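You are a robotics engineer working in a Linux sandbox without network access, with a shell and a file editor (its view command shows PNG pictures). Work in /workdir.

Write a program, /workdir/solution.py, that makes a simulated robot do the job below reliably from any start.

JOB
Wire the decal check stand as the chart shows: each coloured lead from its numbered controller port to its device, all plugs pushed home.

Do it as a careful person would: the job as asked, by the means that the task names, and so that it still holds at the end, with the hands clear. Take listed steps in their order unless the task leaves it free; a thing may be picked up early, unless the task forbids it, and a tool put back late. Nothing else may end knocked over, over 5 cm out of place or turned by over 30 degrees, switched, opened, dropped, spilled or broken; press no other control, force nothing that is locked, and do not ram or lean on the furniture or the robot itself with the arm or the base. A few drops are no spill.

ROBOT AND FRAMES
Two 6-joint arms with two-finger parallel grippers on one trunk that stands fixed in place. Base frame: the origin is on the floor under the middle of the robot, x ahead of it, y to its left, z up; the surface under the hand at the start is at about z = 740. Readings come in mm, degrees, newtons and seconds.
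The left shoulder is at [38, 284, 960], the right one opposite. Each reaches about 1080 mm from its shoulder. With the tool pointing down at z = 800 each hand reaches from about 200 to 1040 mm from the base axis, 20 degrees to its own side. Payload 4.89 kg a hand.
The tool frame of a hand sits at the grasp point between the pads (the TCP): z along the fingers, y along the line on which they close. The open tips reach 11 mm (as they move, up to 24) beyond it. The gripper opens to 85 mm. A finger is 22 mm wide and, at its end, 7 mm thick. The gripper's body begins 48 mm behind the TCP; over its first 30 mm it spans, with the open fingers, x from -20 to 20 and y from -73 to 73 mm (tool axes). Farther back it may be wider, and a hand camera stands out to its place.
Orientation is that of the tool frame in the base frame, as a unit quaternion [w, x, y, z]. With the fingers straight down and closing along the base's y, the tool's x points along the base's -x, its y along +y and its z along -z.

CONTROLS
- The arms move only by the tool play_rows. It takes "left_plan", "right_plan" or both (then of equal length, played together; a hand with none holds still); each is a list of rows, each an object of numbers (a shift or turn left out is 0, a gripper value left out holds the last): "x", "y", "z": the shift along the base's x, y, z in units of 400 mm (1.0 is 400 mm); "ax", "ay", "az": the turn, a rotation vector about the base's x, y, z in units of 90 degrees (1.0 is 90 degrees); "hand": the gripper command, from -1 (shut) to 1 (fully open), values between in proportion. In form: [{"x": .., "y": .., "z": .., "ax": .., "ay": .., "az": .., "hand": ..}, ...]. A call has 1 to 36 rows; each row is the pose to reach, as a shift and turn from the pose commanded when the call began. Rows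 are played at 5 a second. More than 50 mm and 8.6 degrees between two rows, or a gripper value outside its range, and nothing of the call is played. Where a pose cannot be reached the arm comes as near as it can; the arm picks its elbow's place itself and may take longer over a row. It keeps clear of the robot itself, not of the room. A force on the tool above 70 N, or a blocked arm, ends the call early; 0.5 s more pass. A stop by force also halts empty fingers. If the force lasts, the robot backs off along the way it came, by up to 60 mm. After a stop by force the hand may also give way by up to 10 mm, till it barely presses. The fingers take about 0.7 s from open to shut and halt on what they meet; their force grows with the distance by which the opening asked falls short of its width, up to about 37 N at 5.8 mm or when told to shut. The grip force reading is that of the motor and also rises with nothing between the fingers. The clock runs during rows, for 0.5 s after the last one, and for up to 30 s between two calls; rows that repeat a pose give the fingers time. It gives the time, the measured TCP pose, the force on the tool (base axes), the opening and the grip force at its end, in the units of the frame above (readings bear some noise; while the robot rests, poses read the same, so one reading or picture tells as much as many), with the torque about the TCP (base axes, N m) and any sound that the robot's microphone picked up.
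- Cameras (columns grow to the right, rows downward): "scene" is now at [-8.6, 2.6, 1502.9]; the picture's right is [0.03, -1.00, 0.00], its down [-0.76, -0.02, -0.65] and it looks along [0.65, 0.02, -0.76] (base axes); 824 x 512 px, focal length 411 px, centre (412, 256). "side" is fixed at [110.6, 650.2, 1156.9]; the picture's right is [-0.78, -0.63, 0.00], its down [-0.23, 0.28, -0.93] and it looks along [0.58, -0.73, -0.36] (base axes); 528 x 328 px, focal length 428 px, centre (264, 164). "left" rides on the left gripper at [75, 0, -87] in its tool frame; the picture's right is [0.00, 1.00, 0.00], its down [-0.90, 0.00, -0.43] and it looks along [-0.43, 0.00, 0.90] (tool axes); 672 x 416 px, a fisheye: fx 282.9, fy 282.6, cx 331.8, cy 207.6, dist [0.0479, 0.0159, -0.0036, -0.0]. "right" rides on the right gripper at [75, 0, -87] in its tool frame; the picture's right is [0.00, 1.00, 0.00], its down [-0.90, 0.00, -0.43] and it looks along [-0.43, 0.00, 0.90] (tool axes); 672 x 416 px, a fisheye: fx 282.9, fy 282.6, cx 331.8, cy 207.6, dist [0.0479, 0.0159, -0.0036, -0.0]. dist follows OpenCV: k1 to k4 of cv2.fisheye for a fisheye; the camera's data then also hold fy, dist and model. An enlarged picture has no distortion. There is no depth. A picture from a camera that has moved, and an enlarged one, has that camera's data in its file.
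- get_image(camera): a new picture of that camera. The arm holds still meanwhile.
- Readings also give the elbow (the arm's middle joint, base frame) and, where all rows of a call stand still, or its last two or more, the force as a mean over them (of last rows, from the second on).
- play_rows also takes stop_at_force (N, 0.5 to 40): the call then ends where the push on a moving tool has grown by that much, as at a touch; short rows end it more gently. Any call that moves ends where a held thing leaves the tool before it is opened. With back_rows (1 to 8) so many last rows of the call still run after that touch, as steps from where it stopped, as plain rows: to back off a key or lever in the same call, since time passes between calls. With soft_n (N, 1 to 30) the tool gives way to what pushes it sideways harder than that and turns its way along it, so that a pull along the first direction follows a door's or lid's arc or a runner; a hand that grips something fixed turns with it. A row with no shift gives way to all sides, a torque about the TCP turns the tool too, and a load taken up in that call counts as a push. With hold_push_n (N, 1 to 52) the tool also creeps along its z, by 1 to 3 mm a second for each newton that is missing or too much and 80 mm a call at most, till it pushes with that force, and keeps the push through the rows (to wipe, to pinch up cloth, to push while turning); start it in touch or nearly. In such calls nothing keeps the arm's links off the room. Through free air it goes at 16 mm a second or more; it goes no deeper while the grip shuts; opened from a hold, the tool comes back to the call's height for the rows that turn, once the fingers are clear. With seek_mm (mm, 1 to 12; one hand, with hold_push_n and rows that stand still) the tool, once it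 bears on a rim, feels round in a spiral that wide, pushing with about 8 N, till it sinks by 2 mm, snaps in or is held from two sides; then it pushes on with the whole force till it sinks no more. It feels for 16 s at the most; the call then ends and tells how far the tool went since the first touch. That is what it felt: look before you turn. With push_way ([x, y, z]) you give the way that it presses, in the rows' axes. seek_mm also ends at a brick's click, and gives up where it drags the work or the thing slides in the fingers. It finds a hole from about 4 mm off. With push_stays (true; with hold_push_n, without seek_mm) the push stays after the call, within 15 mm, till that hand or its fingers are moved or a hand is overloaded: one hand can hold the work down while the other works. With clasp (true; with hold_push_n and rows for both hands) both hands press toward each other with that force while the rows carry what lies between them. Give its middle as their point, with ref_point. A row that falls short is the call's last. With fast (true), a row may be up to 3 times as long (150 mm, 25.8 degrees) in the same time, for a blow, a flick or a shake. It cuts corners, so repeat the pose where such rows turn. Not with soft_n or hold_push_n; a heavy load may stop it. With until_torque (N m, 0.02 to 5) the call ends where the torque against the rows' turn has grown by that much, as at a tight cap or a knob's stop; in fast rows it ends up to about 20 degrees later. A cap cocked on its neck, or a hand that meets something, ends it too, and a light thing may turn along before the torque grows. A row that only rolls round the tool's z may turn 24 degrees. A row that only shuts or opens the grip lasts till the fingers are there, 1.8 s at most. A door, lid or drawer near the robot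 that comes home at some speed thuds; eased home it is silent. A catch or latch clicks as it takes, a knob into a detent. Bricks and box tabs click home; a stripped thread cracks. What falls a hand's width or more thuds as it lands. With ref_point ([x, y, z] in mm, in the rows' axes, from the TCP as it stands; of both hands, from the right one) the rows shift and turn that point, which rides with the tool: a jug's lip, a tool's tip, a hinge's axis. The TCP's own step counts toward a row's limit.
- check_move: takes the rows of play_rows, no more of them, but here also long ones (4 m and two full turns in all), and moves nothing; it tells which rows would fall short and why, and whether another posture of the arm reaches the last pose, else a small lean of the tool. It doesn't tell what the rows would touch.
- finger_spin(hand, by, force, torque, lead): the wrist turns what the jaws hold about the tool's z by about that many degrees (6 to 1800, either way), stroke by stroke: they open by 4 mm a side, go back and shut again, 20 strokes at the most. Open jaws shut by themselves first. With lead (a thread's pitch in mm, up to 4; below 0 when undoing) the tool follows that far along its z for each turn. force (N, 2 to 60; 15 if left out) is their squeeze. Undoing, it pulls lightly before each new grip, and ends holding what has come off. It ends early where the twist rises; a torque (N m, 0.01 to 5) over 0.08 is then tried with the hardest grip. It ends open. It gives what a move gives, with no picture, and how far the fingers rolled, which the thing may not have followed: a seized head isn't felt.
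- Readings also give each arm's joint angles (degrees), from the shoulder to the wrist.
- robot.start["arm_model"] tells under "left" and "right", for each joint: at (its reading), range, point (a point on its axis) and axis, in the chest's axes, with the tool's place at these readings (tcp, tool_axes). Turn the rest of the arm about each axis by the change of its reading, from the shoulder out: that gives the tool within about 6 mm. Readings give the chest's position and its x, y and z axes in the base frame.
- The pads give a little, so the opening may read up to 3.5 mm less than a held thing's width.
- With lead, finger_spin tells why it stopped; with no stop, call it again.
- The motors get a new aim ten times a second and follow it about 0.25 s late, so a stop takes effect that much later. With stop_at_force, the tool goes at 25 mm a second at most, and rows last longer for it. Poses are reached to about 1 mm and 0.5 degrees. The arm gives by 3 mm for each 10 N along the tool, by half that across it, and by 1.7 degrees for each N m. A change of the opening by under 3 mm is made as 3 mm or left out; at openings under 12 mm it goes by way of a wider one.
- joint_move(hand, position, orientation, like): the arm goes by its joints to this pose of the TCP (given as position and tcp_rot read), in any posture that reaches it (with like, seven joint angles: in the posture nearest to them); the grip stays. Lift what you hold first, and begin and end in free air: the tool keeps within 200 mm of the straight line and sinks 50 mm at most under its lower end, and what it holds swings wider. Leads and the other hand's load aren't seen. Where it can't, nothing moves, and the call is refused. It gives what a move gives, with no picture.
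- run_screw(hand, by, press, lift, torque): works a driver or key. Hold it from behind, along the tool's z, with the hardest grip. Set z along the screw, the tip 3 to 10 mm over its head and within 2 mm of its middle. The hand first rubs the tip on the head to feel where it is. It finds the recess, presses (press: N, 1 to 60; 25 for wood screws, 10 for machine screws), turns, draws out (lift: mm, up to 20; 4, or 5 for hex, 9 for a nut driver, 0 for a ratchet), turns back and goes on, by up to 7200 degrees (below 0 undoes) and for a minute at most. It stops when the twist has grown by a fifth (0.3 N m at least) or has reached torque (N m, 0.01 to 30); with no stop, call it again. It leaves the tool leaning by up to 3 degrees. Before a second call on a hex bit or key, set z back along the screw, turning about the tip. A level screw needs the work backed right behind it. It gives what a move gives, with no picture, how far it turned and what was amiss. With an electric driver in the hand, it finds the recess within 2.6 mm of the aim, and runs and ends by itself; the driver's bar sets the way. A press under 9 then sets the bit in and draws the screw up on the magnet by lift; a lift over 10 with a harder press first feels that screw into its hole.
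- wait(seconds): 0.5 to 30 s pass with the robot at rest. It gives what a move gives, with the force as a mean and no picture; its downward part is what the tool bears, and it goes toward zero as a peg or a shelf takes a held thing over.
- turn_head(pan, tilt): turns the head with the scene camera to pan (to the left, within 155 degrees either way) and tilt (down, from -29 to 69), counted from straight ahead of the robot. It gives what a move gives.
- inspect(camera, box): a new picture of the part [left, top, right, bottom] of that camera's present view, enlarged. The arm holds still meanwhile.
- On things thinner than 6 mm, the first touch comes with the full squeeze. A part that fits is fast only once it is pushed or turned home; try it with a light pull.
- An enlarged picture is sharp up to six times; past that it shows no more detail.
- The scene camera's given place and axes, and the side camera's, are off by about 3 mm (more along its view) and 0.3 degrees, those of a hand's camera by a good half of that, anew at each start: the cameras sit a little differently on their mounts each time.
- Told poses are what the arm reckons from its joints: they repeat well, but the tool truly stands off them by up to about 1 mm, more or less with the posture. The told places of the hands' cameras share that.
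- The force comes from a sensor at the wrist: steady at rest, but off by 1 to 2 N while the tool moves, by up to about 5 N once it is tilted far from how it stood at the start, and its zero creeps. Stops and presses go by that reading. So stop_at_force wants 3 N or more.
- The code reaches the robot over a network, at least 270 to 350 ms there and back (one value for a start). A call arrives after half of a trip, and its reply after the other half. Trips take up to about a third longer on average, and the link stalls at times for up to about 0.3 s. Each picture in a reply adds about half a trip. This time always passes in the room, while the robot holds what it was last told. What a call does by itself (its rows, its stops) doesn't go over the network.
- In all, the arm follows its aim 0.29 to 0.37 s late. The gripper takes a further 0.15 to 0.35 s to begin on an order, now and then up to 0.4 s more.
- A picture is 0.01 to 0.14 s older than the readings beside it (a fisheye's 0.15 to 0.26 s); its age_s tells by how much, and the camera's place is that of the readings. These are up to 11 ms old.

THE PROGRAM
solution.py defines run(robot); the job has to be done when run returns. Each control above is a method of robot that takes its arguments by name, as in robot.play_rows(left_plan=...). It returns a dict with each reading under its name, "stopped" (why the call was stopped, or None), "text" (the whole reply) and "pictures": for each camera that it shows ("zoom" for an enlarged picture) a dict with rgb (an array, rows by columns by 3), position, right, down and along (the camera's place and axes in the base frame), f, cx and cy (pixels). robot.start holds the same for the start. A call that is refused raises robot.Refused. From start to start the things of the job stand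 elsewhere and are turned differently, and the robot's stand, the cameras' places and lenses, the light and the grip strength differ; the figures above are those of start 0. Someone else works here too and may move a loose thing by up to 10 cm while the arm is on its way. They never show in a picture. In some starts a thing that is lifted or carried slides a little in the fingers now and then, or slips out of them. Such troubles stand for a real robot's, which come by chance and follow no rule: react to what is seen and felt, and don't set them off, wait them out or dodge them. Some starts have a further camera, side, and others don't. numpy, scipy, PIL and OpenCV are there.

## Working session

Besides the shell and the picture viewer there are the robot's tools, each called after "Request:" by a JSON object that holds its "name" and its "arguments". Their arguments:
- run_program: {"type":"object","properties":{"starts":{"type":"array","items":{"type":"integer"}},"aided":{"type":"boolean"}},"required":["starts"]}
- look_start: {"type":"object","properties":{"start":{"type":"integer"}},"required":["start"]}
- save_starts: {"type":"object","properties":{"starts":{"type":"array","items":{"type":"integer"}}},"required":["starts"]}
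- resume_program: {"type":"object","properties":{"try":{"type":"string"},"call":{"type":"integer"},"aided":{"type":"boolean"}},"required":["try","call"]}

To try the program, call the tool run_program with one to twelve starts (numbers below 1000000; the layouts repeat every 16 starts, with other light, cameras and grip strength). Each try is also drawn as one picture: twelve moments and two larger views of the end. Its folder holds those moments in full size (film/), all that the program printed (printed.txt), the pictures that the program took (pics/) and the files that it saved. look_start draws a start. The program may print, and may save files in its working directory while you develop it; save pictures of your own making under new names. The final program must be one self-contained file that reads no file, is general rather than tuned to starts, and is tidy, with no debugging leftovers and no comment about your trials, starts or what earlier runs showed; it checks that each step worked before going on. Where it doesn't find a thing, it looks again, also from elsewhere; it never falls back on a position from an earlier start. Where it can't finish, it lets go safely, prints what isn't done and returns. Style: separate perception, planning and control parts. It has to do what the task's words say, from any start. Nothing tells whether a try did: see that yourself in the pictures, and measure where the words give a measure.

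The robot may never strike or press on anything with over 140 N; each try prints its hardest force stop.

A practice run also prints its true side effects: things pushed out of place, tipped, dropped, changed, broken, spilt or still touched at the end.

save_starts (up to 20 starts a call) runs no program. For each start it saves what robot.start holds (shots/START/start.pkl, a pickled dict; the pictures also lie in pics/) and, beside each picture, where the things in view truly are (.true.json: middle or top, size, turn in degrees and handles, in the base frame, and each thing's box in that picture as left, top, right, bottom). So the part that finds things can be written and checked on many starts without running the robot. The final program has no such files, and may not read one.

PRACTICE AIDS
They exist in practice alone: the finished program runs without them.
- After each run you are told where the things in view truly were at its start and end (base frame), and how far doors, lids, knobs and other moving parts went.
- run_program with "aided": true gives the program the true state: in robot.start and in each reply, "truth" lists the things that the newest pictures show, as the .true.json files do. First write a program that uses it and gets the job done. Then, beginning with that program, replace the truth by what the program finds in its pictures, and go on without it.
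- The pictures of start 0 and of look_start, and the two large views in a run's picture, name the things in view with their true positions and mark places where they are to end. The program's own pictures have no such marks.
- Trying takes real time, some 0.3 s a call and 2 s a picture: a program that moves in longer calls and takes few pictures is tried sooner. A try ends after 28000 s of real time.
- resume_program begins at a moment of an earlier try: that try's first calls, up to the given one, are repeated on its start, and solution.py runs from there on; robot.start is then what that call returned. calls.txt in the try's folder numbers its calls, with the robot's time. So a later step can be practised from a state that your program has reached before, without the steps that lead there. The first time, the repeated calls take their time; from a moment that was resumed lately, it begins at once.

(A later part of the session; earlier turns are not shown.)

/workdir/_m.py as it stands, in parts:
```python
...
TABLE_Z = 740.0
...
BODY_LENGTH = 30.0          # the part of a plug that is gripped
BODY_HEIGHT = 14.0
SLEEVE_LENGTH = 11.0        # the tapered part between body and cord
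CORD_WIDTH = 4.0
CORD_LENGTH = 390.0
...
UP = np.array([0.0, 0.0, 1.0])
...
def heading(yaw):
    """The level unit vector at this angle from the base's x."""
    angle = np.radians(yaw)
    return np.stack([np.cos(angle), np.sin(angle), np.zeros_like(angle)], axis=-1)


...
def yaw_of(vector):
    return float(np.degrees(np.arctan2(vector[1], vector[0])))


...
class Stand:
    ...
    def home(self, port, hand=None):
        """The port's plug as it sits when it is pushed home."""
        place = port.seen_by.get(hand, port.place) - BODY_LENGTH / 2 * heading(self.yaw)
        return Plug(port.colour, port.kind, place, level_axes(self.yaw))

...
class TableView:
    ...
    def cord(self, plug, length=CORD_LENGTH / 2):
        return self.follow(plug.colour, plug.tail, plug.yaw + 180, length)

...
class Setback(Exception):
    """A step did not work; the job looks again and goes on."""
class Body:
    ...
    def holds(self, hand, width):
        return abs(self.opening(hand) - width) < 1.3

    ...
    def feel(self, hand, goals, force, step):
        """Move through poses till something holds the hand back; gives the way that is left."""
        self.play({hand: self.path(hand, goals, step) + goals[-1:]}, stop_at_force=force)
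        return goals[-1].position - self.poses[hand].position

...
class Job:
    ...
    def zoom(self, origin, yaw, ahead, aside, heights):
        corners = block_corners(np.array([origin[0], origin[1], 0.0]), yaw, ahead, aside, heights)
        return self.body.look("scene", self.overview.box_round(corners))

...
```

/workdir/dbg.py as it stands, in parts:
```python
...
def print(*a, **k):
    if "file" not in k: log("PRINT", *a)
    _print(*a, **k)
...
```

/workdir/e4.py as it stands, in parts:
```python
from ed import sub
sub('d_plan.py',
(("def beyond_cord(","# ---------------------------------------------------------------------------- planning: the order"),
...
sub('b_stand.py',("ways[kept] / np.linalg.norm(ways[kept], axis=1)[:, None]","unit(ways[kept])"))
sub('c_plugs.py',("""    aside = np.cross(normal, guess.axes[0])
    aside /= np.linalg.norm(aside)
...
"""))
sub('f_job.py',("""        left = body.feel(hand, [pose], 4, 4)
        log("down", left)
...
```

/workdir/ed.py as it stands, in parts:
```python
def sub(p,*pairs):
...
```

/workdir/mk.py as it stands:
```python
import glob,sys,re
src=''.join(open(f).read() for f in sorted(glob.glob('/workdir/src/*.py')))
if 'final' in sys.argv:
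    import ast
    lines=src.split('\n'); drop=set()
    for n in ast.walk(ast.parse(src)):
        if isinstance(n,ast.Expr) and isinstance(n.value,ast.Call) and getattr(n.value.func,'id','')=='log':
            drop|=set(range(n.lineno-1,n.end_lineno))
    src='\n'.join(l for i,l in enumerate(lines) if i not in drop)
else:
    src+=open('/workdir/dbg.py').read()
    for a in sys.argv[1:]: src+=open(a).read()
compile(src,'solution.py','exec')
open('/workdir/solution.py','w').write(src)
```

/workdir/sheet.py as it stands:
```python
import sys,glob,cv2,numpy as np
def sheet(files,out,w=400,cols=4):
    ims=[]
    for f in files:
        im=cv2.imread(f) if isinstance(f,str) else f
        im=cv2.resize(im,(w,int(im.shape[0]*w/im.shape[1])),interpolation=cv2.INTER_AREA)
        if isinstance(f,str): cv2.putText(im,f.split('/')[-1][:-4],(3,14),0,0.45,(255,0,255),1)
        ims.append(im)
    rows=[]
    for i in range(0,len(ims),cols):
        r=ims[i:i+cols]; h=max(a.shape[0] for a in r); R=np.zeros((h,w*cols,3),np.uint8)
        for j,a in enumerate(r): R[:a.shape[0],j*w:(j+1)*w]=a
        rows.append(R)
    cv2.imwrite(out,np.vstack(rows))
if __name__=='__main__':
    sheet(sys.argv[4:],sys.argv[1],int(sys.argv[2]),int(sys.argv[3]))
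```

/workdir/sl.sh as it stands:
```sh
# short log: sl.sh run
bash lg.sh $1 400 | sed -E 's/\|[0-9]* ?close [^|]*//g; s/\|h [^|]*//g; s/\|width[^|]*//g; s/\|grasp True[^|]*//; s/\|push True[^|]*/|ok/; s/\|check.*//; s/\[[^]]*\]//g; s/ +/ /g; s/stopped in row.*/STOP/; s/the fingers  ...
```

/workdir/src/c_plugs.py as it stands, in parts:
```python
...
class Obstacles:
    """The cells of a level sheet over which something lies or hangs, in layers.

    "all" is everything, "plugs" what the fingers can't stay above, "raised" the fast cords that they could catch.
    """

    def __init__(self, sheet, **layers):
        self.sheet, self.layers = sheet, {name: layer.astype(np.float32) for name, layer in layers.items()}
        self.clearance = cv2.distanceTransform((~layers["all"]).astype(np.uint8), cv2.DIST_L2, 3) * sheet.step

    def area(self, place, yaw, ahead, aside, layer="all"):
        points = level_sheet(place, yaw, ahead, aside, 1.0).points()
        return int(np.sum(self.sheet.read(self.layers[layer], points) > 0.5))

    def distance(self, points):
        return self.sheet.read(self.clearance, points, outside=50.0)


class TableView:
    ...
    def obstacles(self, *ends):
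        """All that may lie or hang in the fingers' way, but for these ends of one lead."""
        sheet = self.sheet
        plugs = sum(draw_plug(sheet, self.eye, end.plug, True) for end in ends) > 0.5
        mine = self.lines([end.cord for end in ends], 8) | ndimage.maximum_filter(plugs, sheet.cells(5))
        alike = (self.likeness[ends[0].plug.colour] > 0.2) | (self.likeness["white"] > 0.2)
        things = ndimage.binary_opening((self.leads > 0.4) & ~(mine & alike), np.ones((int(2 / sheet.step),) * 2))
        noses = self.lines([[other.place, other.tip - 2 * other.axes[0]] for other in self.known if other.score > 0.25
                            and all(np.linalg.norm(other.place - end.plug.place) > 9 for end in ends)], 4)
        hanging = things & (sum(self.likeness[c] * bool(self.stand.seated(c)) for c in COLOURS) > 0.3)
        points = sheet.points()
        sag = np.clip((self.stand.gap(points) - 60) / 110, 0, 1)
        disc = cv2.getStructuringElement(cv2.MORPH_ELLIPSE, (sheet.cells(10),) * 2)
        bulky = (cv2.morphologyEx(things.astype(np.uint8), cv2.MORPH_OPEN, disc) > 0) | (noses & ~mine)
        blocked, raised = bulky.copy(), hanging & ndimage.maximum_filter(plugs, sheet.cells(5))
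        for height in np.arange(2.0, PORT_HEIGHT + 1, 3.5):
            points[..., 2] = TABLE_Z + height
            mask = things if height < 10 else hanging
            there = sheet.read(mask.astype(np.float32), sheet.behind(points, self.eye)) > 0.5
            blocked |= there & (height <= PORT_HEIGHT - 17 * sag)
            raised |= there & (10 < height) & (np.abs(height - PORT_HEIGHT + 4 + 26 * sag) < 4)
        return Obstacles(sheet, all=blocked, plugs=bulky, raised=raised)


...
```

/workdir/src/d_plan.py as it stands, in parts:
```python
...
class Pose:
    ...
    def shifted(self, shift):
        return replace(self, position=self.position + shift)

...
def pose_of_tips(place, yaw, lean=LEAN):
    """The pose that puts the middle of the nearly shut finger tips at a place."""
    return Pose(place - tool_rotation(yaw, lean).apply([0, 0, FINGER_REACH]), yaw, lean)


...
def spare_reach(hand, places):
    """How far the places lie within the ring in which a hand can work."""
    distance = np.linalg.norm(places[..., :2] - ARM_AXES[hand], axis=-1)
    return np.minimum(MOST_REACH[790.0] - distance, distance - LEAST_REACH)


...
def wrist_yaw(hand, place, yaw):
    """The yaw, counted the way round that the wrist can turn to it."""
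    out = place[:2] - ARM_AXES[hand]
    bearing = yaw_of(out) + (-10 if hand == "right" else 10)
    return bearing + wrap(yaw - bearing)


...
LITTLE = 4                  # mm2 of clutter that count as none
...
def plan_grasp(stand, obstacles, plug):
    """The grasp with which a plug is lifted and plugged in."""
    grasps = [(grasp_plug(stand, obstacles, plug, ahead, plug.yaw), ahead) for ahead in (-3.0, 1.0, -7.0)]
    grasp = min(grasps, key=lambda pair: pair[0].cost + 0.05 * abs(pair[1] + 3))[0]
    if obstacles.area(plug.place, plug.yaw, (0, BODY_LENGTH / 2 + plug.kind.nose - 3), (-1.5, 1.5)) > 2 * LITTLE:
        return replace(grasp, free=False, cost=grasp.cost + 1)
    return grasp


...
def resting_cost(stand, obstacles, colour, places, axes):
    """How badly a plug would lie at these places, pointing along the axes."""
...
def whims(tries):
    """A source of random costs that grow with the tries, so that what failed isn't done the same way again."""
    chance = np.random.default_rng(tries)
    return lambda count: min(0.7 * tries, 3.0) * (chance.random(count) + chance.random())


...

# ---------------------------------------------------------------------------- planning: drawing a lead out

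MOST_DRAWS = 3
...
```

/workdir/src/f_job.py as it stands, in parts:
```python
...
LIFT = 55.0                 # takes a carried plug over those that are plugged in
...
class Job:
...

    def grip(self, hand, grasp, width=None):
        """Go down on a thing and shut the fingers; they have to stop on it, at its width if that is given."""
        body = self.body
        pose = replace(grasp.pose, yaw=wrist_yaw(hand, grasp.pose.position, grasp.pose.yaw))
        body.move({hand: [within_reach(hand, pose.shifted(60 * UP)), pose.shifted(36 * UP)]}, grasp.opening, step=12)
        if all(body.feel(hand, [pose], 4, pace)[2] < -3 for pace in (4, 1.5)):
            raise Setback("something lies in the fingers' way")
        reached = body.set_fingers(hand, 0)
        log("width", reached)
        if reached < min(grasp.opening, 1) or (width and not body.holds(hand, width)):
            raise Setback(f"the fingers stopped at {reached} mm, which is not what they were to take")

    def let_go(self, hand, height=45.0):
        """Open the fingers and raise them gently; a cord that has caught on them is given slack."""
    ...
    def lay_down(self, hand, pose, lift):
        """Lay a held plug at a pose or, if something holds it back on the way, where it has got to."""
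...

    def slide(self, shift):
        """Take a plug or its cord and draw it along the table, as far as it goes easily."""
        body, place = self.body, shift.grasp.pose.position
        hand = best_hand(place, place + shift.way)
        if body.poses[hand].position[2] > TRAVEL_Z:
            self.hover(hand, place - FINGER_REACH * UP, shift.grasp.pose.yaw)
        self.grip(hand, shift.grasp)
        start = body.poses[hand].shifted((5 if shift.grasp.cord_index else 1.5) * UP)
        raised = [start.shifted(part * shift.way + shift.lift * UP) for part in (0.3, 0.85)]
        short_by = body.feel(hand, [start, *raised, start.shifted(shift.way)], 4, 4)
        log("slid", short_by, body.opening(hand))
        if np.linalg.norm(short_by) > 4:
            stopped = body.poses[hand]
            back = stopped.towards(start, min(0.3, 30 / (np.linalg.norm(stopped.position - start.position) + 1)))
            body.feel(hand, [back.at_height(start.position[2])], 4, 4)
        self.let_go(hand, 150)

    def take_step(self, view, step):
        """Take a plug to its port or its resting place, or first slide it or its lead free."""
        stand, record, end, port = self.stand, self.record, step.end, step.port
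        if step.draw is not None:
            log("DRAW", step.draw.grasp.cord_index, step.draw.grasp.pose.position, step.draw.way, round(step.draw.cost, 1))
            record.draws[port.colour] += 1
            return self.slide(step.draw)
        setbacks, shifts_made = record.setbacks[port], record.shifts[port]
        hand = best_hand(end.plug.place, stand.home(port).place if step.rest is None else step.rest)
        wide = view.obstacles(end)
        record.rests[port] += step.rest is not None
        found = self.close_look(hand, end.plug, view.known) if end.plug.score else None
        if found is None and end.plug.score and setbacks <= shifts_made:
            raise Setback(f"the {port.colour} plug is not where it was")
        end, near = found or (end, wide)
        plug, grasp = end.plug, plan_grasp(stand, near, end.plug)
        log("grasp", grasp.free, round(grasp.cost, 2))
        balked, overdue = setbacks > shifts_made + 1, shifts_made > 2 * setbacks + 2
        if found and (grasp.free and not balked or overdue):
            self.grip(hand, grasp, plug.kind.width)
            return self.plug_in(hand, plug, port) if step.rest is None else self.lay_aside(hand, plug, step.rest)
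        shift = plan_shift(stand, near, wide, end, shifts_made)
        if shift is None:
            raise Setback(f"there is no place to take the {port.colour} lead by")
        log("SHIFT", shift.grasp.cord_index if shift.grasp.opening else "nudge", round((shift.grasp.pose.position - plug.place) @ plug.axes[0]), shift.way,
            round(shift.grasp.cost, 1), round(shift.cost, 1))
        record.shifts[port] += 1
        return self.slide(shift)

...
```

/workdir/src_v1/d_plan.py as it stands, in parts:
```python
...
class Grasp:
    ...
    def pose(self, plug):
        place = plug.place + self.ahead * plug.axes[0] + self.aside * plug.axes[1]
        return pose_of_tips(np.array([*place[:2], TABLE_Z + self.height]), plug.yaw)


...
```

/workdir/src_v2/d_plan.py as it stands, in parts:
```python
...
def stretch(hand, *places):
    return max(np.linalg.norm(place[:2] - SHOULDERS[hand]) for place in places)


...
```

```bash
cd /workdir; cp src_v6/c_plugs.py src/; python3 - <<'E'
from ed import sub
sub('c_plugs.py',('''    "all" is everything, "plugs" what the fingers can't stay above, "raised" the fast cords that they could catch.
''','''    "all" is everything, "plugs" what the fingers can't stay above, "fast" the cords that are plugged in,
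    and "raised" those parts of them that the fingers could catch.
'''),('Obstacles(sheet, all=blocked, plugs=bulky, raised=raised)','Obstacles(sheet, all=blocked, plugs=bulky, fast=hanging, raised=raised)'))
sub('d_plan.py',('''    if obstacles.area(plug.place, plug.yaw, (0, BODY_LENGTH / 2 + plug.kind.nose - 3), (-1.5, 1.5)) > 2 * LITTLE:
        return replace(grasp, free=False, cost=grasp.cost + 1)
    return grasp
''','''    tip, tail, side = BODY_LENGTH / 2 + plug.kind.nose, -BODY_LENGTH / 2 - SLEEVE_LENGTH, plug.kind.width / 2 + 3
    on_nose = obstacles.area(plug.place, plug.yaw, (0, tip - 3), (-1.5, 1.5)) > 2 * LITTLE
    in_loop = obstacles.area(plug.place, plug.yaw, (tail, tip), (-side, side), "fast") > 10 * LITTLE
    return replace(grasp, free=False, cost=grasp.cost + 1) if on_nose or in_loop else grasp
'''))
E
python3 t17.py | awk '{print $1,$2,$3,$4,$5,$7,$9,$10,$11}' | awk '$3>=0.4&&$6>15 || $4=="False"' | sort -k6,6n | cut -c1-70 | pr -2 -t -w 150
```

```text
013_start20 387 0.88 False 3.11 0 ['POP']				   020_start244 258 0.95 False 1.95 55 []
013_start20 466 0.79 False 2.32 0 [' something lies			   013_start25 247 0.77 False 1.78 56 []
013_start28 75 0.88 False 1.92 0 []					   013_start31 199 0.9 False 3.77 58 []
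013_start53 168 0.75 False 3.2 0 ['POP']				   015_start165 199 0.9 False 1.89 58 [' the fingers
013_start69 168 0.87 False 3.65 0 [' stopped in				   021_start269 251 0.67 False 1.83 63 [' something lies
013_start69 180 1.13 False 4.65 0 ['POP']				   013_start17 173 0.79 False 1.8 64 []
015_start144 254 0.9 False 2.62 0 [" the yellow				   015_start165 259 0.94 False 1.95 68 []
013_start20 181 0.89 False 3.08 15 []					   013_start37 232 0.73 False 1.73 69 [' stopped in
021_start260 191 1.14 True 1.15 16 []					   015_start144 358 0.77 False 1.78 70 []
013_start21 259 0.82 True 0.81 19 [' stopped in				   015_start129 173 0.8 False 1.8 72 []
020_start236 233 0.95 True 0.95 20 []					   020_start212 264 0.9 False 1.89 76 []
020_start253 311 0.67 True 0.65 20 ['POP', ' the			   013_start69 318 0.0 False 1.0 82 [' stopped in
020_start229 255 0.83 True 0.83 26 []					   013_start16 290 0.85 False 1.85 90 []
013_start21 271 0.82 True 0.81 28 [' stopped in				   021_start271 227 0.92 False 1.91 90 [' stopped in
021_start253 206 0.6 True 0.59 40 []					   013_start20 259 0.47 False 2.33 98 [' stopped in
014_start149 284 0.75 True 0.75 41 []					   015_start148 259 0.86 False 1.85 101 []
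021_start271 213 0.15 False 1.15 44 []					   013_start20 271 0.79 False 3.44 107 ['POP']
013_start53 283 0.0 False 1.0 46 [' stopped in				   013_start53 242 0.72 False 1.73 109 ['POP', ' stopped
013_start20 528 0.94 False 5.01 52 []					   020_start236 251 0.63 False 1.63 122 []
021_start269 260 0.79 False 1.78 52 []					   014_start125 151 0.92 False 1.94 126 [' stopped in
013_start28 188 0.86 False 3.43 53 []					   014_start125 311 1.1 False 2.1 136 [' stopped in
021_start268 254 0.75 False 1.74 53 []					   013_start20 455 0.92 False 7.49 173 [' stopped in
```

```bash
cd /workdir; python3 - <<'E'
from ed import sub
sub('d_plan.py',('''# ---------------------------------------------------------------------------- planning: drawing a lead out
''','''def plan_stretch(stand, obstacles, hand, end, tries):
    """Where to take a plug, pointing away from its cord, so that a kink in the cord is pulled out."""
    plug, seated = end.plug, stand.seated(end.plug.colour)
    anchor = stand.home(seated[0]).tail if seated else end.cord[-1]
    ways = heading(stand.yaw + np.r_[-135:-99:5, 100:136:5])
    places = anchor * [1, 1, 0] + (CORD_LENGTH + 50) * ways + (TABLE_Z + CORD_WIDTH) * UP
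    cost = (resting_cost(stand, obstacles, plug.colour, places, ways) + 50 * (spare_reach(hand, places) < 0)
            + np.linalg.norm(places - plug.place, axis=1) / 200 + whims(tries)(len(ways)))
    place, way = places[cost.argmin()], ways[cost.argmin()]
    return pose_of_tips(place, wrist_yaw(hand, place, yaw_of(way)))


# ---------------------------------------------------------------------------- planning: drawing a lead out
'''))
sub('f_job.py',('''    def grip(self, hand, grasp, width=None):
        """Go down on a thing and shut the fingers; they have to stop on it, at its width if that is given."""''',
'''    def grip(self, hand, grasp, *widths):
        """Go down on a thing and shut the fingers; they have to stop on it, at one of its widths if any are given."""'''),
('(width and not body.holds(hand, width)):','(widths and not any(body.holds(hand, width) for width in widths)):'),
('''    def slide(self, shift):''','''    def stretch(self, hand, pose):
        """Pull a gripped plug's cord straight, gently, and leave the plug with some slack."""
        body, back = self.body, -heading(pose.yaw)
        self.lay_down(hand, pose.shifted(110 * back), LIFT)
        body.feel(hand, [pose], 4, 4)
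        body.feel(hand, [body.poses[hand].shifted(30 * back)], 4, 4)
        self.let_go(hand)

    def slide(self, shift):'''),
('''            self.grip(hand, grasp, plug.kind.width)
            return''','''            self.grip(hand, grasp, plug.kind.width, BODY_HEIGHT)
            if not self.body.holds(hand, plug.kind.width):
                self.stretch(hand, plan_stretch(stand, wide, hand, end, setbacks))
                raise Setback(f"the {port.colour} plug stood on its edge")
            return'''))
E
python3 mkres.py 021_start271 3 8,0,3,9 >/dev/null; python3 mk.py /tmp/res.py; head -12 runs/019_start53/calls.txt | cut -c1-100; grep -n "POP\|pop\|14.1 mm" runs/013_start53/log.txt | head -6 | cut -c1-200; bash sl.sh 013_start53 | cut -c1-1800
```

```text
1 2.9 s play_rows
2 4.3 s turn_head
3 4.6 s get_image
4 5.2 s inspect
5 5.7 s inspect
6 6.2 s inspect
7 7.2 s inspect
8 11.6 s play_rows
9 12.0 s get_image
10 12.5 s get_image
11 14.8 s play_rows
12 15.1 s get_image
226:172 t526   . 15 ([849.7, -10.0, 790.5], [0.9, -0.3, 0.2], 18.1) heard: pop
324:246 t763   . 24 ([811.4, 261.3, 825.6], [-0.3, -1.4, 0.3], 13.7) heard: pop stopped in row 18 (left hand): the force on the tool changed by as much as was asked; the commanded pose now lies on the
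444:331 t1081   . 22 ([843.8, 313.0, 787.7], [0.2, -6.9, 0.9], 14.1) heard: pop
548:409 t1260 PRINT Trying again: the fingers stopped at 14.1 mm, which is not what they were to take.
562:418 t1287 PRINT Trying again: the fingers stopped at 14.1 mm, which is not what they were to take.
576:427 t1314 PRINT Trying again: the fingers stopped at 14.1 mm, which is not what they were to take.
 stand -0.0|;rgobwy 15 orange device 4 -24 0.8 REST -9.1|;rgobwy 26 orange port 4 -24 0.8 REST -5.8|;rgobwy 37 red port 6 -9 0.8|ok|;rgobwy 51 red device 6 -36 0.7|ok|;gobwy 65 green port 5 -21 0.6|ok|;gobwy 79 green device 5 -15 0.4|grasp False 4.4|SHIFT 0 -29 0.0 0.3|slid 8.4|;gobwy 89 green device 5 -18 0.6|grasp False 1.0|SHIFT 0 -12 0.0 0.7|slid 13.7|;gobwy 99 green device 5 -21 0.6|ok|;obwy 113 orange port 4 -30 0.8|ok|;obwy 127 orange device 4 -72 0.7|ok|;bwy 141 yellow device 1 57 0.8 REST -3.0|;bwy 152 blue device 3 -36 0.7|ok|;bwy 166 blue port 2 -18 0.6|ok;bwy 184 blue device 3 -3 0.7|ok|;wy 198 white device 2 3 0.5|ok|;wy 212 white port 3 -51 0.4|ok|;y 226 yellow port 1 69 0.7|ok|;y 240 yellow device 1 33 0.6|248 PRINT STOP;by 256 yellow device 1 24 0.7 REST -3.4|;by 267 blue device 3 42 0.7|ok|;y 281 yellow device 1 36 0.5|289 PRINT STOP;y 293 yellow device 1 12 0.5|SHIFT 0 6 0.0 0.7|slid 14.1|;y 303 yellow device 1 12 0.5|down |311 PRINT STOP;y 315 yellow device 1 9 0.7|SHIFT 0 -12 0.0 2.1|slid 13.7|;y 325 yellow device 1 0 0.6|astray |push False -5.1 -4|ok;b 377 blue device 3 -12 0.2|grasp False 7.2|SHIFT 0 -12 3.0 5.4|slid 14.1|;b 388 blue device 3 -12 0.2|grasp False 2.7|SHIFT 9 -55 3.4 5.8|down |392 PRINT something lies ;b 396 blue device 3 -9 0.2|grasp False 2.4|SHIFT 7 -50 2.6 5.2|down |400 PRINT something lies i;b 404 blue device 3 -6 0.2|409 PRINT w 14.1 mm|;b 413 blue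 device 3 -6 0.2|418 PRINT w 14.1 mm|;b 422 blue device 3 0 0.2|427 PRINT w 14.1 mm|;b 431 blue device 3 0 0.2|SHIFT 0 -4 0.6 5.8|slid 14.1|;b 442 blue device 3 0 0.2|grasp False 7.8|SHIFT 0 -29 2.7 5.0|slid 8.0|;b 452 blue device 3 0 0.4|457 PRINT w 14.1 mm|;b 461 blue device 3 0 0.4|466 PRINT w 14.1 mm|;b 470 blue device 3 -3 0.4|SHIFT 0 -12 0.1 1.4|slid 14.1|;b 480 blue device 3 -3
```

Request:
{"name": "resume_program", "arguments": {"try": "021_start271", "call": 248}}

```text
start 271: the program ran to its end; ended at 961 s after 41 calls; force stops 0; side effects: none; picture: runs/025_start271/film.png
truly, at the start (base frame, mm): yellow lead middle [388.0, 28.0, 743.0]; yellow plug middle [516.0, -16.0, 747.0], turned -120.0 degrees; yellow plug middle [486.0, -58.0, 747.0], turned -118.0 degrees; white lead middle [333.0, 145.0, 743.0]; white plug middle [449.0, 206.0, 747.0], turned -73.0 degrees; white plug middle [463.0, 158.0, 747.0], turned -73.0 degrees; blue lead middle [325.0, 24.0, 744.0]; blue plug middle [430.0, 102.0, 747.0], turned -65.0 degrees; blue plug middle [452.0, 57.0, 747.0], turned -65.0 degrees; orange lead middle [324.0, -480.0, 743.0]; orange plug middle [430.0, -402.0, 747.0], turned -65.0 degrees; orange plug middle [451.0, -448.0, 747.0], turned -65.0 degrees; green lead middle [339.0, -192.0, 743.0]; green plug middle [465.0, -146.0, 747.0], turned -81.0 degrees; green plug middle [473.0, -195.0, 747.0], turned -81.0 degrees; red lead middle [416.0, -244.0, 743.0]
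truly, at the end (base frame, mm): yellow lead middle [431.0, 291.0, 748.0]; yellow plug middle [571.0, 265.0, 770.0], turned -91.0 degrees; yellow plug middle [452.0, 148.0, 747.0], turned -159.0 degrees; white lead middle [461.0, 30.0, 754.0]; white plug middle [569.0, 170.0, 770.0], turned -90.0 degrees; white plug middle [569.0, -99.0, 770.0], turned -91.0 degrees; blue lead middle [418.0, 48.0, 756.0]; blue plug middle [378.0, 236.0, 749.0], turned 12.0 degrees; blue plug middle [569.0, -60.0, 770.0], turned -90.0 degrees; orange lead middle [314.0, -516.0, 743.0]; orange plug middle [418.0, -431.0, 747.0], turned -62.0 degrees; orange plug middle [443.0, -494.0, 747.0], turned -71.0 degrees; green lead middle [454.0, -296.0, 754.0]; green plug middle [571.0, -180.0, 770.0], turned -90.0 degrees; green plug middle [571.0, -410.0, 770.0], turned -90.0 degrees; red lead middle [466.0, -370.0, 757.0]
Trying again: the blue plug stood on its edge.
Trying again: the blue plug stood on its edge.
```

```bash
cd /workdir; cut -c1-190 runs/025_start271/log.txt; ls runs/025_start271/film runs/025_start271/pics | tail -22 | tr '\n' ' '
```

```text
2 t0 order blue orange yellow
2 t0 STEP blue device 3 from the left [525.4  86.  747. ] 24 0.49
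3 t814   . 15 ([523.4, 85.6, 855.5], [0.2, 0.5, 0.9], 85.3)
4 t814 close [-2.7  1.8  0. ] 3 0.53
4 t814 grasp True 0.0
5 t818   . 7 ([518.0, 85.9, 801.1], [0.2, 1.1, 0.6], 29.9)
6 t821   . 11 ([518.6, 86.1, 765.8], [0.4, 0.4, 0.7], 29.9)
7 t823   . 4 ([518.6, 86.1, 765.8], [0.4, 0.6, 0.6], 14.0)
7 t823 width 14.0
8 t836   . 18 ([431.2, 249.0, 793.0], [0.6, 0.4, 0.7], 14.0)
9 t838   . 8 ([431.7, 248.9, 767.6], [0.2, 0.4, 0.3], 14.0)
10 t845   . 29 ([393.8, 351.8, 768.1], [1.0, -0.4, 1.0], 14.0)
11 t848   . 9 ([404.1, 324.1, 767.6], [-0.3, 1.2, 0.3], 14.0)
12 t850   . 4 ([404.1, 324.1, 767.6], [-0.2, 1.1, 0.5], 23.7)
13 t853   . 5 ([403.6, 324.1, 813.1], [0.6, 0.6, -0.1], 23.9)
13 t853 PRINT Trying again: the blue plug stood on its edge.
14 t855   . 4 ([403.7, 324.1, 813.1], [0.4, 0.5, 0.0], 34.1)
15 t862   . 12 ([404.0, 323.7, 963.0], [0.4, 0.4, 0.1], 34.1)
16 t866   . 15 ([520.2, 560.6, 1119.3], [0.3, -0.2, -0.1], 34.1)
17 t866 order blue orange yellow
17 t866 STEP blue device 3 from the left [406.3 324.2 747. ] 111 0.71
18 t874   . 24 ([406.7, 322.9, 856.2], [-0.2, -0.4, 1.5], 83.2)
19 t874 close [-4.6  1.6  0. ] 3 0.53
19 t874 grasp True 0.15
20 t878   . 7 ([405.7, 322.8, 801.6], [-0.2, -0.4, 0.6], 28.1)
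21 t881   . 11 ([406.1, 323.1, 765.5], [0.0, -0.2, 0.4], 28.1)
22 t883   . 4 ([406.1, 323.1, 765.5], [0.2, -0.7, 0.7], 14.0)
22 t883 width 14.0
23 t892   . 13 ([379.5, 224.5, 792.9], [0.0, -0.5, 0.9], 14.0)
24 t895   . 8 ([379.7, 224.4, 767.8], [-0.3, -0.9, 0.4], 14.0)
25 t902   . 29 ([324.5, 320.0, 767.5], [0.4, -1.2, 0.7], 14.0)
26 t904   . 9 ([339.9, 293.8, 767.7], [-0.2, -0.3, 0.9], 14.0)
27 t907   . 4 ([339.8, 293.8, 767.6], [-0.1, -0.2, 1.0], 23.7)
28 t910   . 5 ([340.0, 294.0, 813.3], [0.3, -0.4, 0.3], 23.9)
28 t910 PRINT Trying again: the blue plug stood on its edge.
29 t912   . 4 ([339.9, 294.1, 813.3], [0.3, -0.2, 0.7], 34.1)
30 t919   . 12 ([339.6, 293.9, 963.4], [0.0, 0.0, 0.3], 34.1)
31 t924   . 22 ([519.7, -580.4, 1120.2], [-0.3, -1.1, 0.6], 34.1)
32 t924 order blue orange yellow
32 t924 STEP blue device 3 from the left [340.8 295.  747. ] 120 0.72
33 t933   . 24 ([340.9, 293.9, 855.7], [-0.7, -0.3, 0.7], 85.3)
34 t933 close [-4.5  0.8  0. ] 3 0.52
34 t933 grasp True 0.0
34 t933 SHIFT 0 -2 [ 40.8 -62.9   0. ] 0.0 0.6
35 t940   . 27 ([336.9, 294.6, 801.1], [-0.3, -1.0, 1.1], 29.9)
36 t943   . 11 ([336.7, 294.3, 765.0], [-0.6, -0.8, 1.0], 29.9)
37 t946   . 4 ([336.7, 294.3, 765.0], [-0.1, -0.6, 1.4], 14.0)
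37 t946 width 14.0
38 t951   . 22 ([377.7, 231.3, 767.2], [-0.7, -0.4, 0.6], 14.0)
38 t951 slid [0. 0. 0.] 14.0
39 t953   . 4 ([377.7, 231.3, 767.2], [-0.7, -0.8, 0.6], 23.9)
40 t960   . 12 ([377.4, 231.4, 916.4], [-0.3, -0.9, 0.1], 23.9)
06_902s.png 07_902s.png 08_951s.png 09_951s.png 10_961s.png 11_961s.png  runs/025_start271/pics: 298_scene.json 298_scene.png 299_zoom.json 299_zoom.png 301_left.json 301_left.png 315_zoom.json 315_zoom.png 317_right.json 317_right.png 331_zoom.json 331_zoom.png 333_right.json 333_right.png 
```

```bash
cd /workdir; python3 - <<'E'
import cv2,glob
from sheet import sheet
f=sorted(glob.glob('runs/024_start271/pics/*zoom.png'))
g=sorted(glob.glob('runs/024_start271/pics/*scene.png'))
print(f[-3:],g[-2:])
ims=[cv2.imread(p)[150:400,0:560] for p in (f[-1],'runs/025_start271/pics/315_zoom.png','runs/025_start271/pics/331_zoom.png')]+[cv2.imread(g[-1])[180:400,150:600]]
sheet(ims,'v/a.png',900,2)
E
```

```text
['runs/024_start271/pics/299_zoom.png', 'runs/024_start271/pics/312_zoom.png'] ['runs/024_start271/pics/298_scene.png', 'runs/024_start271/pics/307_scene.png']
```

View /workdir/v/a.png

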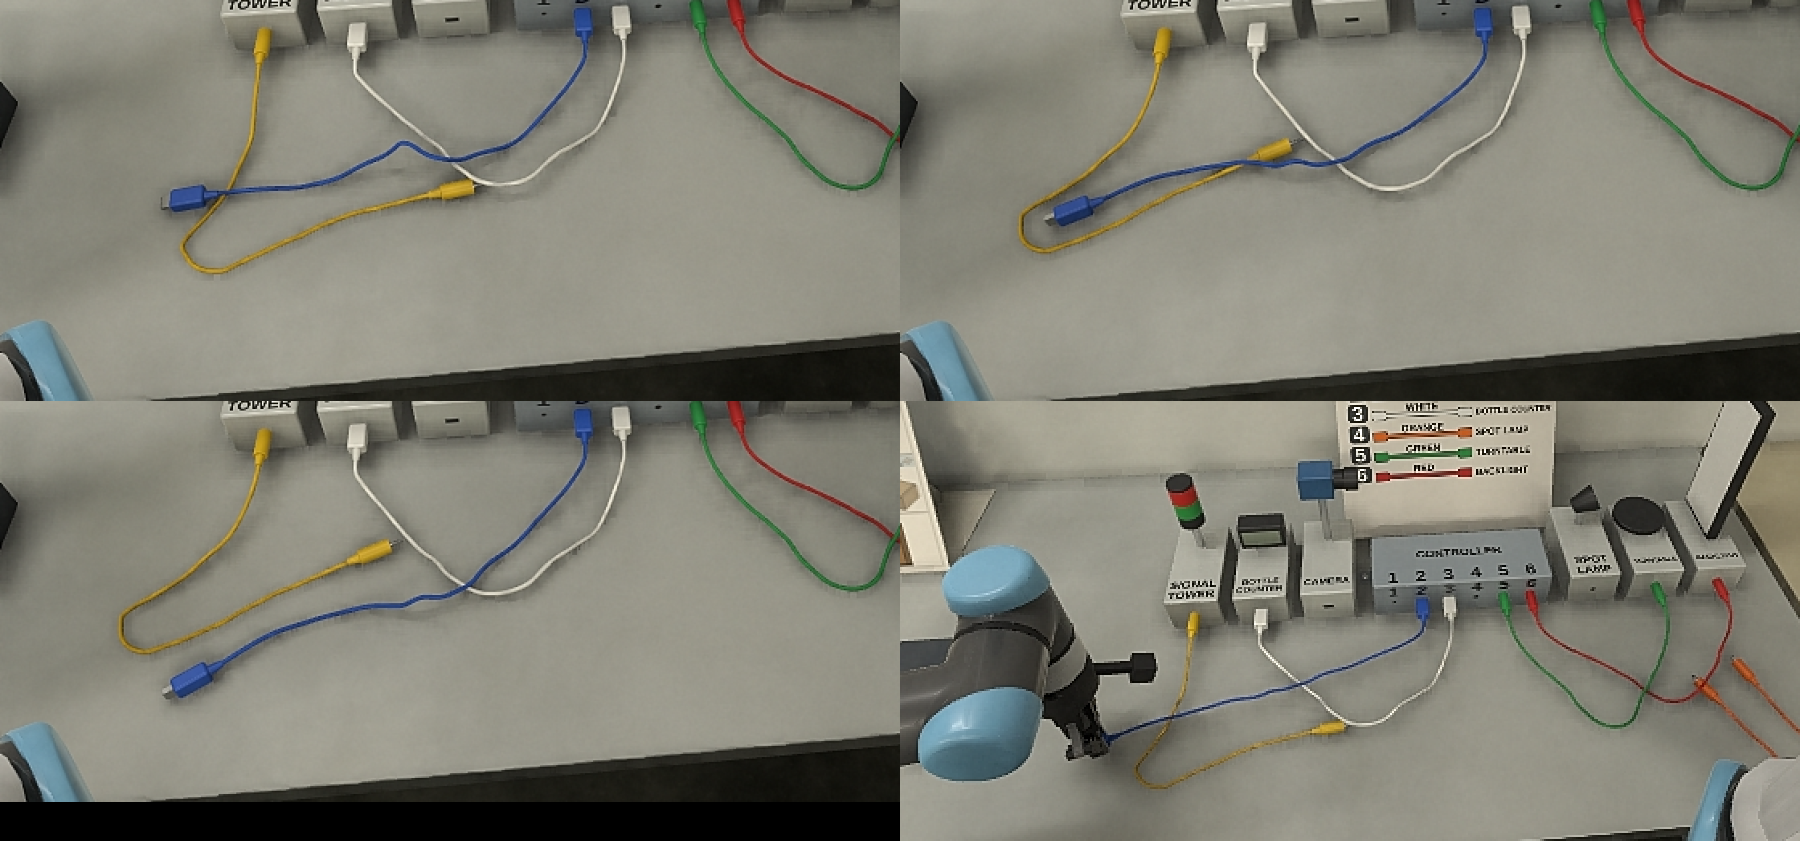

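```bash
cd /workdir; python3 - <<'E'
from ed import sub
sub('d_plan.py',('(TABLE_Z + CORD_WIDTH) * UP\n    cost = (resting','(TABLE_Z + BODY_HEIGHT + 2) * UP\n    cost = (resting'))
sub('f_job.py',('''"""Pull a gripped plug's cord straight, gently, and leave the plug with some slack."""''','''"""Pull a gripped plug's cord straight, gently, and let go just above the table, where it is free to roll."""'''))
E
python3 mkres.py 021_start271 2 8,0,3,9 >/dev/null; python3 mk.py /tmp/res.py; grep -n "inspect\|get_image" runs/013_start53/calls.txt | awk '$1+0>440 && $1+0<485' | head -20; awk '$1>=440 && $1<=453' runs/013_start53/log.txt | cut -c1-150
```

```text
442:442 1360.0 s inspect
444:444 1365.6 s get_image
452:452 1391.6 s inspect
454:454 1396.9 s get_image
461:461 1418.5 s inspect
463:463 1423.8 s get_image
470:470 1445.5 s inspect
472:472 1450.8 s get_image
480:480 1475.8 s inspect
482:482 1481.1 s get_image
440 t1356   . 12 ([831.8, 158.9, 920.1], [0.2, 1.5, -0.2], 23.9)
441 t1360   . 14 ([519.9, 559.1, 1119.4], [0.1, 0.7, 0.0], 23.9)
442 t1360 order blue
442 t1360 STEP blue device 3 from the left [840.2 162.2 747. ] 0 0.25
443 t1365   . 16 ([838.6, 161.5, 855.7], [0.0, 1.2, 0.2], 85.1)
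444 t1365 close [-0.6 -3.5  0. ] -3 0.31
444 t1365 grasp False 7.81
444 t1365 SHIFT 0 -29 [-47.8 -14.6   0. ] 2.7 5.0
445 t1369   . 8 ([810.2, 160.2, 804.2], [-0.1, 1.8, 0.4], 29.6)
446 t1372   . 11 ([810.5, 159.8, 768.5], [0.5, 0.9, 1.3], 29.6)
446 t1372 down [0. 0. 0.]
447 t1374   . 4 ([810.5, 159.8, 768.9], [0.3, 1.7, 1.3], 8.0)
447 t1374 width 8.0
448 t1378   . 15 ([762.6, 145.2, 769.4], [0.4, 1.6, 0.3], 8.0)
448 t1378 slid [0. 0. 0.] 8.0
449 t1380   . 4 ([762.6, 145.3, 769.3], [0.3, 1.4, 0.0], 18.4)
450 t1388   . 12 ([762.5, 145.2, 919.9], [-0.4, 1.4, -0.1], 18.4)
451 t1391   . 14 ([519.8, 559.9, 1119.5], [0.4, 1.3, -0.3], 18.4)
452 t1391 order blue
452 t1391 STEP blue device 3 from the left [797.2 145.2 747. ] 0 0.45
453 t1397   . 15 ([795.4, 144.8, 855.9], [-0.4, 1.7, 1.0], 85.1)
```

Request:
{"name": "resume_program", "arguments": {"try": "021_start271", "call": 248}}

```text
start 271: the program ran to its end; ended at 902 s after 26 calls; force stops 0; side effects: none; picture: runs/026_start271/film.png
truly, at the start (base frame, mm): yellow lead middle [388.0, 28.0, 743.0]; yellow plug middle [516.0, -16.0, 747.0], turned -120.0 degrees; yellow plug middle [486.0, -58.0, 747.0], turned -118.0 degrees; white lead middle [333.0, 145.0, 743.0]; white plug middle [449.0, 206.0, 747.0], turned -73.0 degrees; white plug middle [463.0, 158.0, 747.0], turned -73.0 degrees; blue lead middle [325.0, 24.0, 744.0]; blue plug middle [430.0, 102.0, 747.0], turned -65.0 degrees; blue plug middle [452.0, 57.0, 747.0], turned -65.0 degrees; orange lead middle [324.0, -480.0, 743.0]; orange plug middle [430.0, -402.0, 747.0], turned -65.0 degrees; orange plug middle [451.0, -448.0, 747.0], turned -65.0 degrees; green lead middle [339.0, -192.0, 743.0]; green plug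 middle [465.0, -146.0, 747.0], turned -81.0 degrees; green plug middle [473.0, -195.0, 747.0], turned -81.0 degrees; red lead middle [416.0, -244.0, 743.0]
truly, at the end (base frame, mm): yellow lead middle [427.0, 203.0, 746.0]; yellow plug middle [571.0, 265.0, 770.0], turned -90.0 degrees; yellow plug middle [494.0, 54.0, 747.0], turned -143.0 degrees; white lead middle [462.0, 29.0, 758.0]; white plug middle [569.0, 170.0, 770.0], turned -90.0 degrees; white plug middle [569.0, -99.0, 770.0], turned -91.0 degrees; blue lead middle [435.0, 59.0, 759.0]; blue plug middle [436.0, 263.0, 748.0], turned -9.0 degrees; blue plug middle [569.0, -60.0, 770.0], turned -90.0 degrees; orange lead middle [314.0, -516.0, 743.0]; orange plug middle [418.0, -431.0, 747.0], turned -62.0 degrees; orange plug middle [443.0, -494.0, 747.0], turned -71.0 degrees; green lead middle [454.0, -296.0, 754.0]; green plug middle [571.0, -180.0, 770.0], turned -90.0 degrees; green plug middle [571.0, -410.0, 770.0], turned -90.0 degrees; red lead middle [466.0, -370.0, 757.0]
Trying again: the blue plug stood on its edge.
```

```bash
cd /workdir; cut -c1-150 runs/026_start271/log.txt | sed -n 8,40p;  python3 - <<'E'
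import cv2,glob
from sheet import sheet
f=sorted(glob.glob('runs/026_start271/pics/*zoom.png')); g=sorted(glob.glob('runs/026_start271/pics/*left.png')+glob.glob('runs/026_start271/pics/*right.png'))
sheet([cv2.imread(f[-1])[150:400,0:560],cv2.imread(g[-1])[60:300,130:530]],'v/a.png',800,2)
E
```

```text
7 t824   . 4 ([519.0, 86.5, 765.5], [0.3, 0.5, 0.3], 14.0)
7 t824 width 14.0
8 t836   . 18 ([431.4, 248.8, 805.3], [0.0, 0.5, 1.0], 14.0)
9 t838   . 8 ([431.3, 248.7, 780.1], [0.2, 0.5, 0.4], 14.0)
10 t845   . 29 ([393.9, 352.0, 779.5], [0.8, -0.3, 0.6], 14.0)
11 t848   . 9 ([404.3, 324.4, 780.0], [-0.1, 0.7, 0.4], 14.0)
12 t850   . 4 ([404.3, 324.5, 780.0], [0.0, 0.6, 0.7], 23.9)
13 t853   . 5 ([404.0, 324.5, 825.0], [0.4, 0.0, 0.4], 23.9)
13 t853 PRINT Trying again: the blue plug stood on its edge.
14 t855   . 4 ([404.0, 324.5, 825.0], [0.5, 0.2, 0.2], 34.1)
15 t862   . 12 ([404.0, 324.2, 974.8], [0.1, 0.9, 0.6], 34.1)
16 t866   . 15 ([520.1, 560.1, 1119.6], [0.7, 0.1, 0.1], 34.1)
17 t866 order blue orange yellow
17 t866 STEP blue device 3 from the left [415.7 312.2 747. ] 96 0.7
18 t874   . 24 ([415.2, 311.2, 855.9], [0.0, -0.3, 1.1], 83.2)
19 t874 close [-1.8  0.2  0. ] 3 0.78
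19 t874 grasp False 1.79
19 t874 SHIFT 9 -62 [ 23.2 -71.3   0. ] 0.6 1.7
20 t882   . 27 ([421.6, 250.5, 800.9], [-0.3, -0.5, 1.5], 14.8)
21 t885   . 11 ([421.5, 250.9, 764.4], [0.0, -0.9, 1.1], 14.8)
22 t887   . 4 ([421.5, 250.9, 764.6], [-0.2, -0.8, 1.2], 3.1)
22 t887 width 3.1
23 t893   . 23 ([445.1, 179.9, 769.6], [-0.3, 0.0, 0.7], 3.1)
23 t893 slid [0. 0. 0.] 3.1
24 t895   . 4 ([445.0, 180.0, 769.5], [-0.2, -0.3, 0.8], 13.3)
25 t902   . 12 ([444.7, 179.3, 919.6], [-0.1, -0.8, 0.2], 13.3)
```

View /workdir/v/a.png

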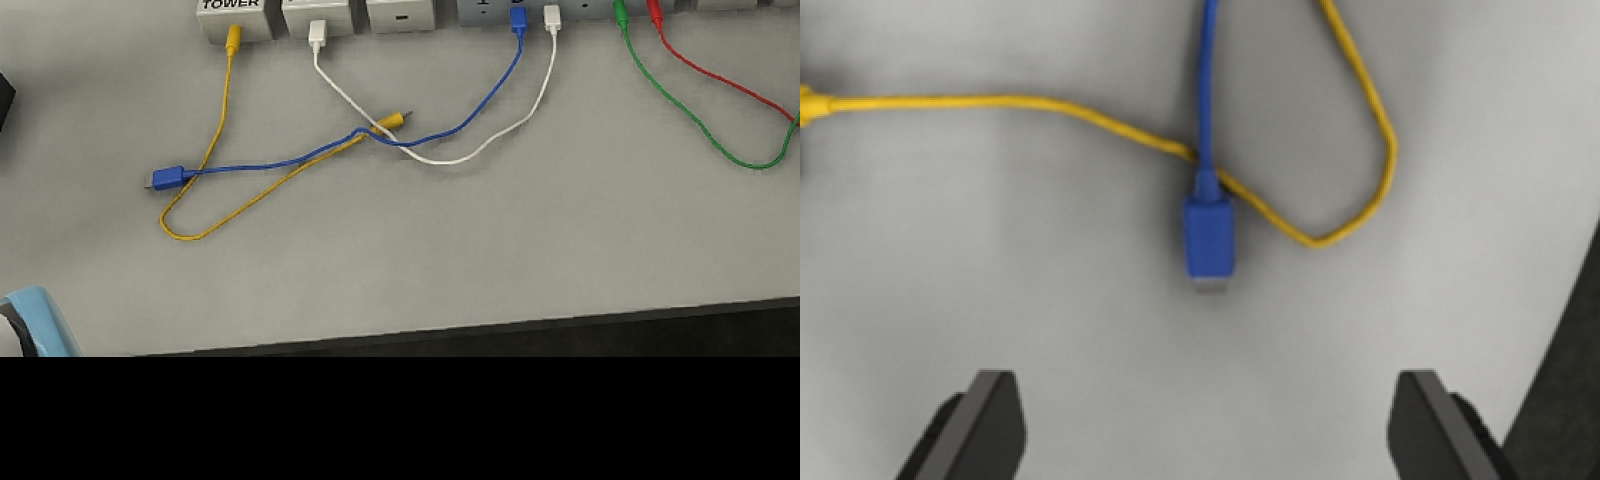

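```bash
cd /workdir; python3 mkres.py 013_start53 6 8; python3 mk.py /tmp/res.py
```

```text
[(0, 'controller port 1', 'yellow'), (1, 'controller port 2', 'blue'), (2, 'controller port 3', 'white'), (3, 'controller port 4', 'orange'), (4, 'controller port 5', 'green'), (5, 'controller port 6', 'red'), (6, 'device 1 from the left', 'yellow'), (7, 'device 2 from the left', 'white'), (8, 'device 3 from the left', 'blue'), (9, 'device 4 from the left', 'orange'), (10, 'device 5 from the left', 'green'), (11, 'device 6 from the left', 'red')] {'left': [268, 150, 402, 322], 'right': [263, 149, 398, 322]}
```

Request:
{"name": "resume_program", "arguments": {"try": "013_start53", "call": 451}}

```text
start 53: the program ran to its end; ended at 1604 s after 82 calls; force stops 0; side effects: none; picture: runs/027_start53/film.png
truly, at the start (base frame, mm): yellow lead middle [635.0, -47.0, 744.0]; yellow plug middle [747.0, 8.0, 747.0], turned -83.0 degrees; yellow plug middle [775.0, -37.0, 747.0], turned -76.0 degrees; white lead middle [573.0, 148.0, 742.0]; white plug middle [699.0, 184.0, 747.0], turned -85.0 degrees; white plug middle [704.0, 134.0, 747.0], turned -85.0 degrees; blue lead middle [688.0, 221.0, 746.0]; blue plug middle [811.0, 176.0, 747.0], turned -127.0 degrees; blue plug middle [781.0, 136.0, 747.0], turned -127.0 degrees; orange lead middle [709.0, -371.0, 743.0]; orange plug middle [836.0, -403.0, 747.0], turned -115.0 degrees; orange plug middle [815.0, -448.0, 747.0], turned -115.0 degrees; green lead middle [653.0, -97.0, 744.0]; green plug middle [785.0, -128.0, 747.0], turned -115.0 degrees; green plug middle [759.0, -172.0, 747.0], turned -106.0 degrees; red lead middle [636.0, -268.0, 743.0]
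truly, at the end (base frame, mm): yellow lead middle [829.0, 113.0, 771.0]; yellow plug middle [871.0, 312.0, 770.0], turned -84.0 degrees; yellow plug middle [871.0, 29.0, 770.0], turned -87.0 degrees; white lead middle [809.0, 122.0, 765.0]; white plug middle [869.0, 220.0, 769.0], turned -90.0 degrees; white plug middle [869.0, -50.0, 769.0], turned -90.0 degrees; blue lead middle [770.0, 93.0, 772.0]; blue plug middle [869.0, 125.0, 770.0], turned -90.0 degrees; blue plug middle [869.0, -9.0, 769.0], turned -92.0 degrees; orange lead middle [747.0, -178.0, 757.0]; orange plug middle [869.0, -90.0, 771.0], turned -89.0 degrees; orange plug middle [869.0, -265.0, 770.0], turned -91.0 degrees; green lead middle [829.0, -170.0, 769.0]; green plug middle [871.0, -128.0, 770.0], turned -96.0 degrees; green plug middle [871.0, -359.0, 770.0], turned -94.0 degrees; red lead middle [765.0, -312.0, 753.0]
Trying again: the blue plug stood on its edge.
```

```bash
cd /workdir; cp -r src src_v7; python3 mk.py; cat ends.py
```

```text
from dev import *
import sys,glob
# last picture of the film, and last head view of each run
out=[]
for d in sys.argv[1:]:
    r=Run(d); st=r.stand
    n=[m[0] for m in r.meta if m[1]['camera']=='scene'][-1]
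    P=r.pic(n); sh=M.level_sheet(st.at(0,0,747),st.yaw,(-360,40),(-490,490),1.0)
    im=P.sample(sh.points())[::-1,::-1,::-1]; im=np.clip(im*170/np.median(im[im>0]),0,255).astype(np.uint8).copy()
    cv2.putText(im,'%s:%d'%(d[9:],n),(3,385),0,1.2,(255,0,255),2); out.append(im)
sheet(out,'v/a.png',660,3)
```

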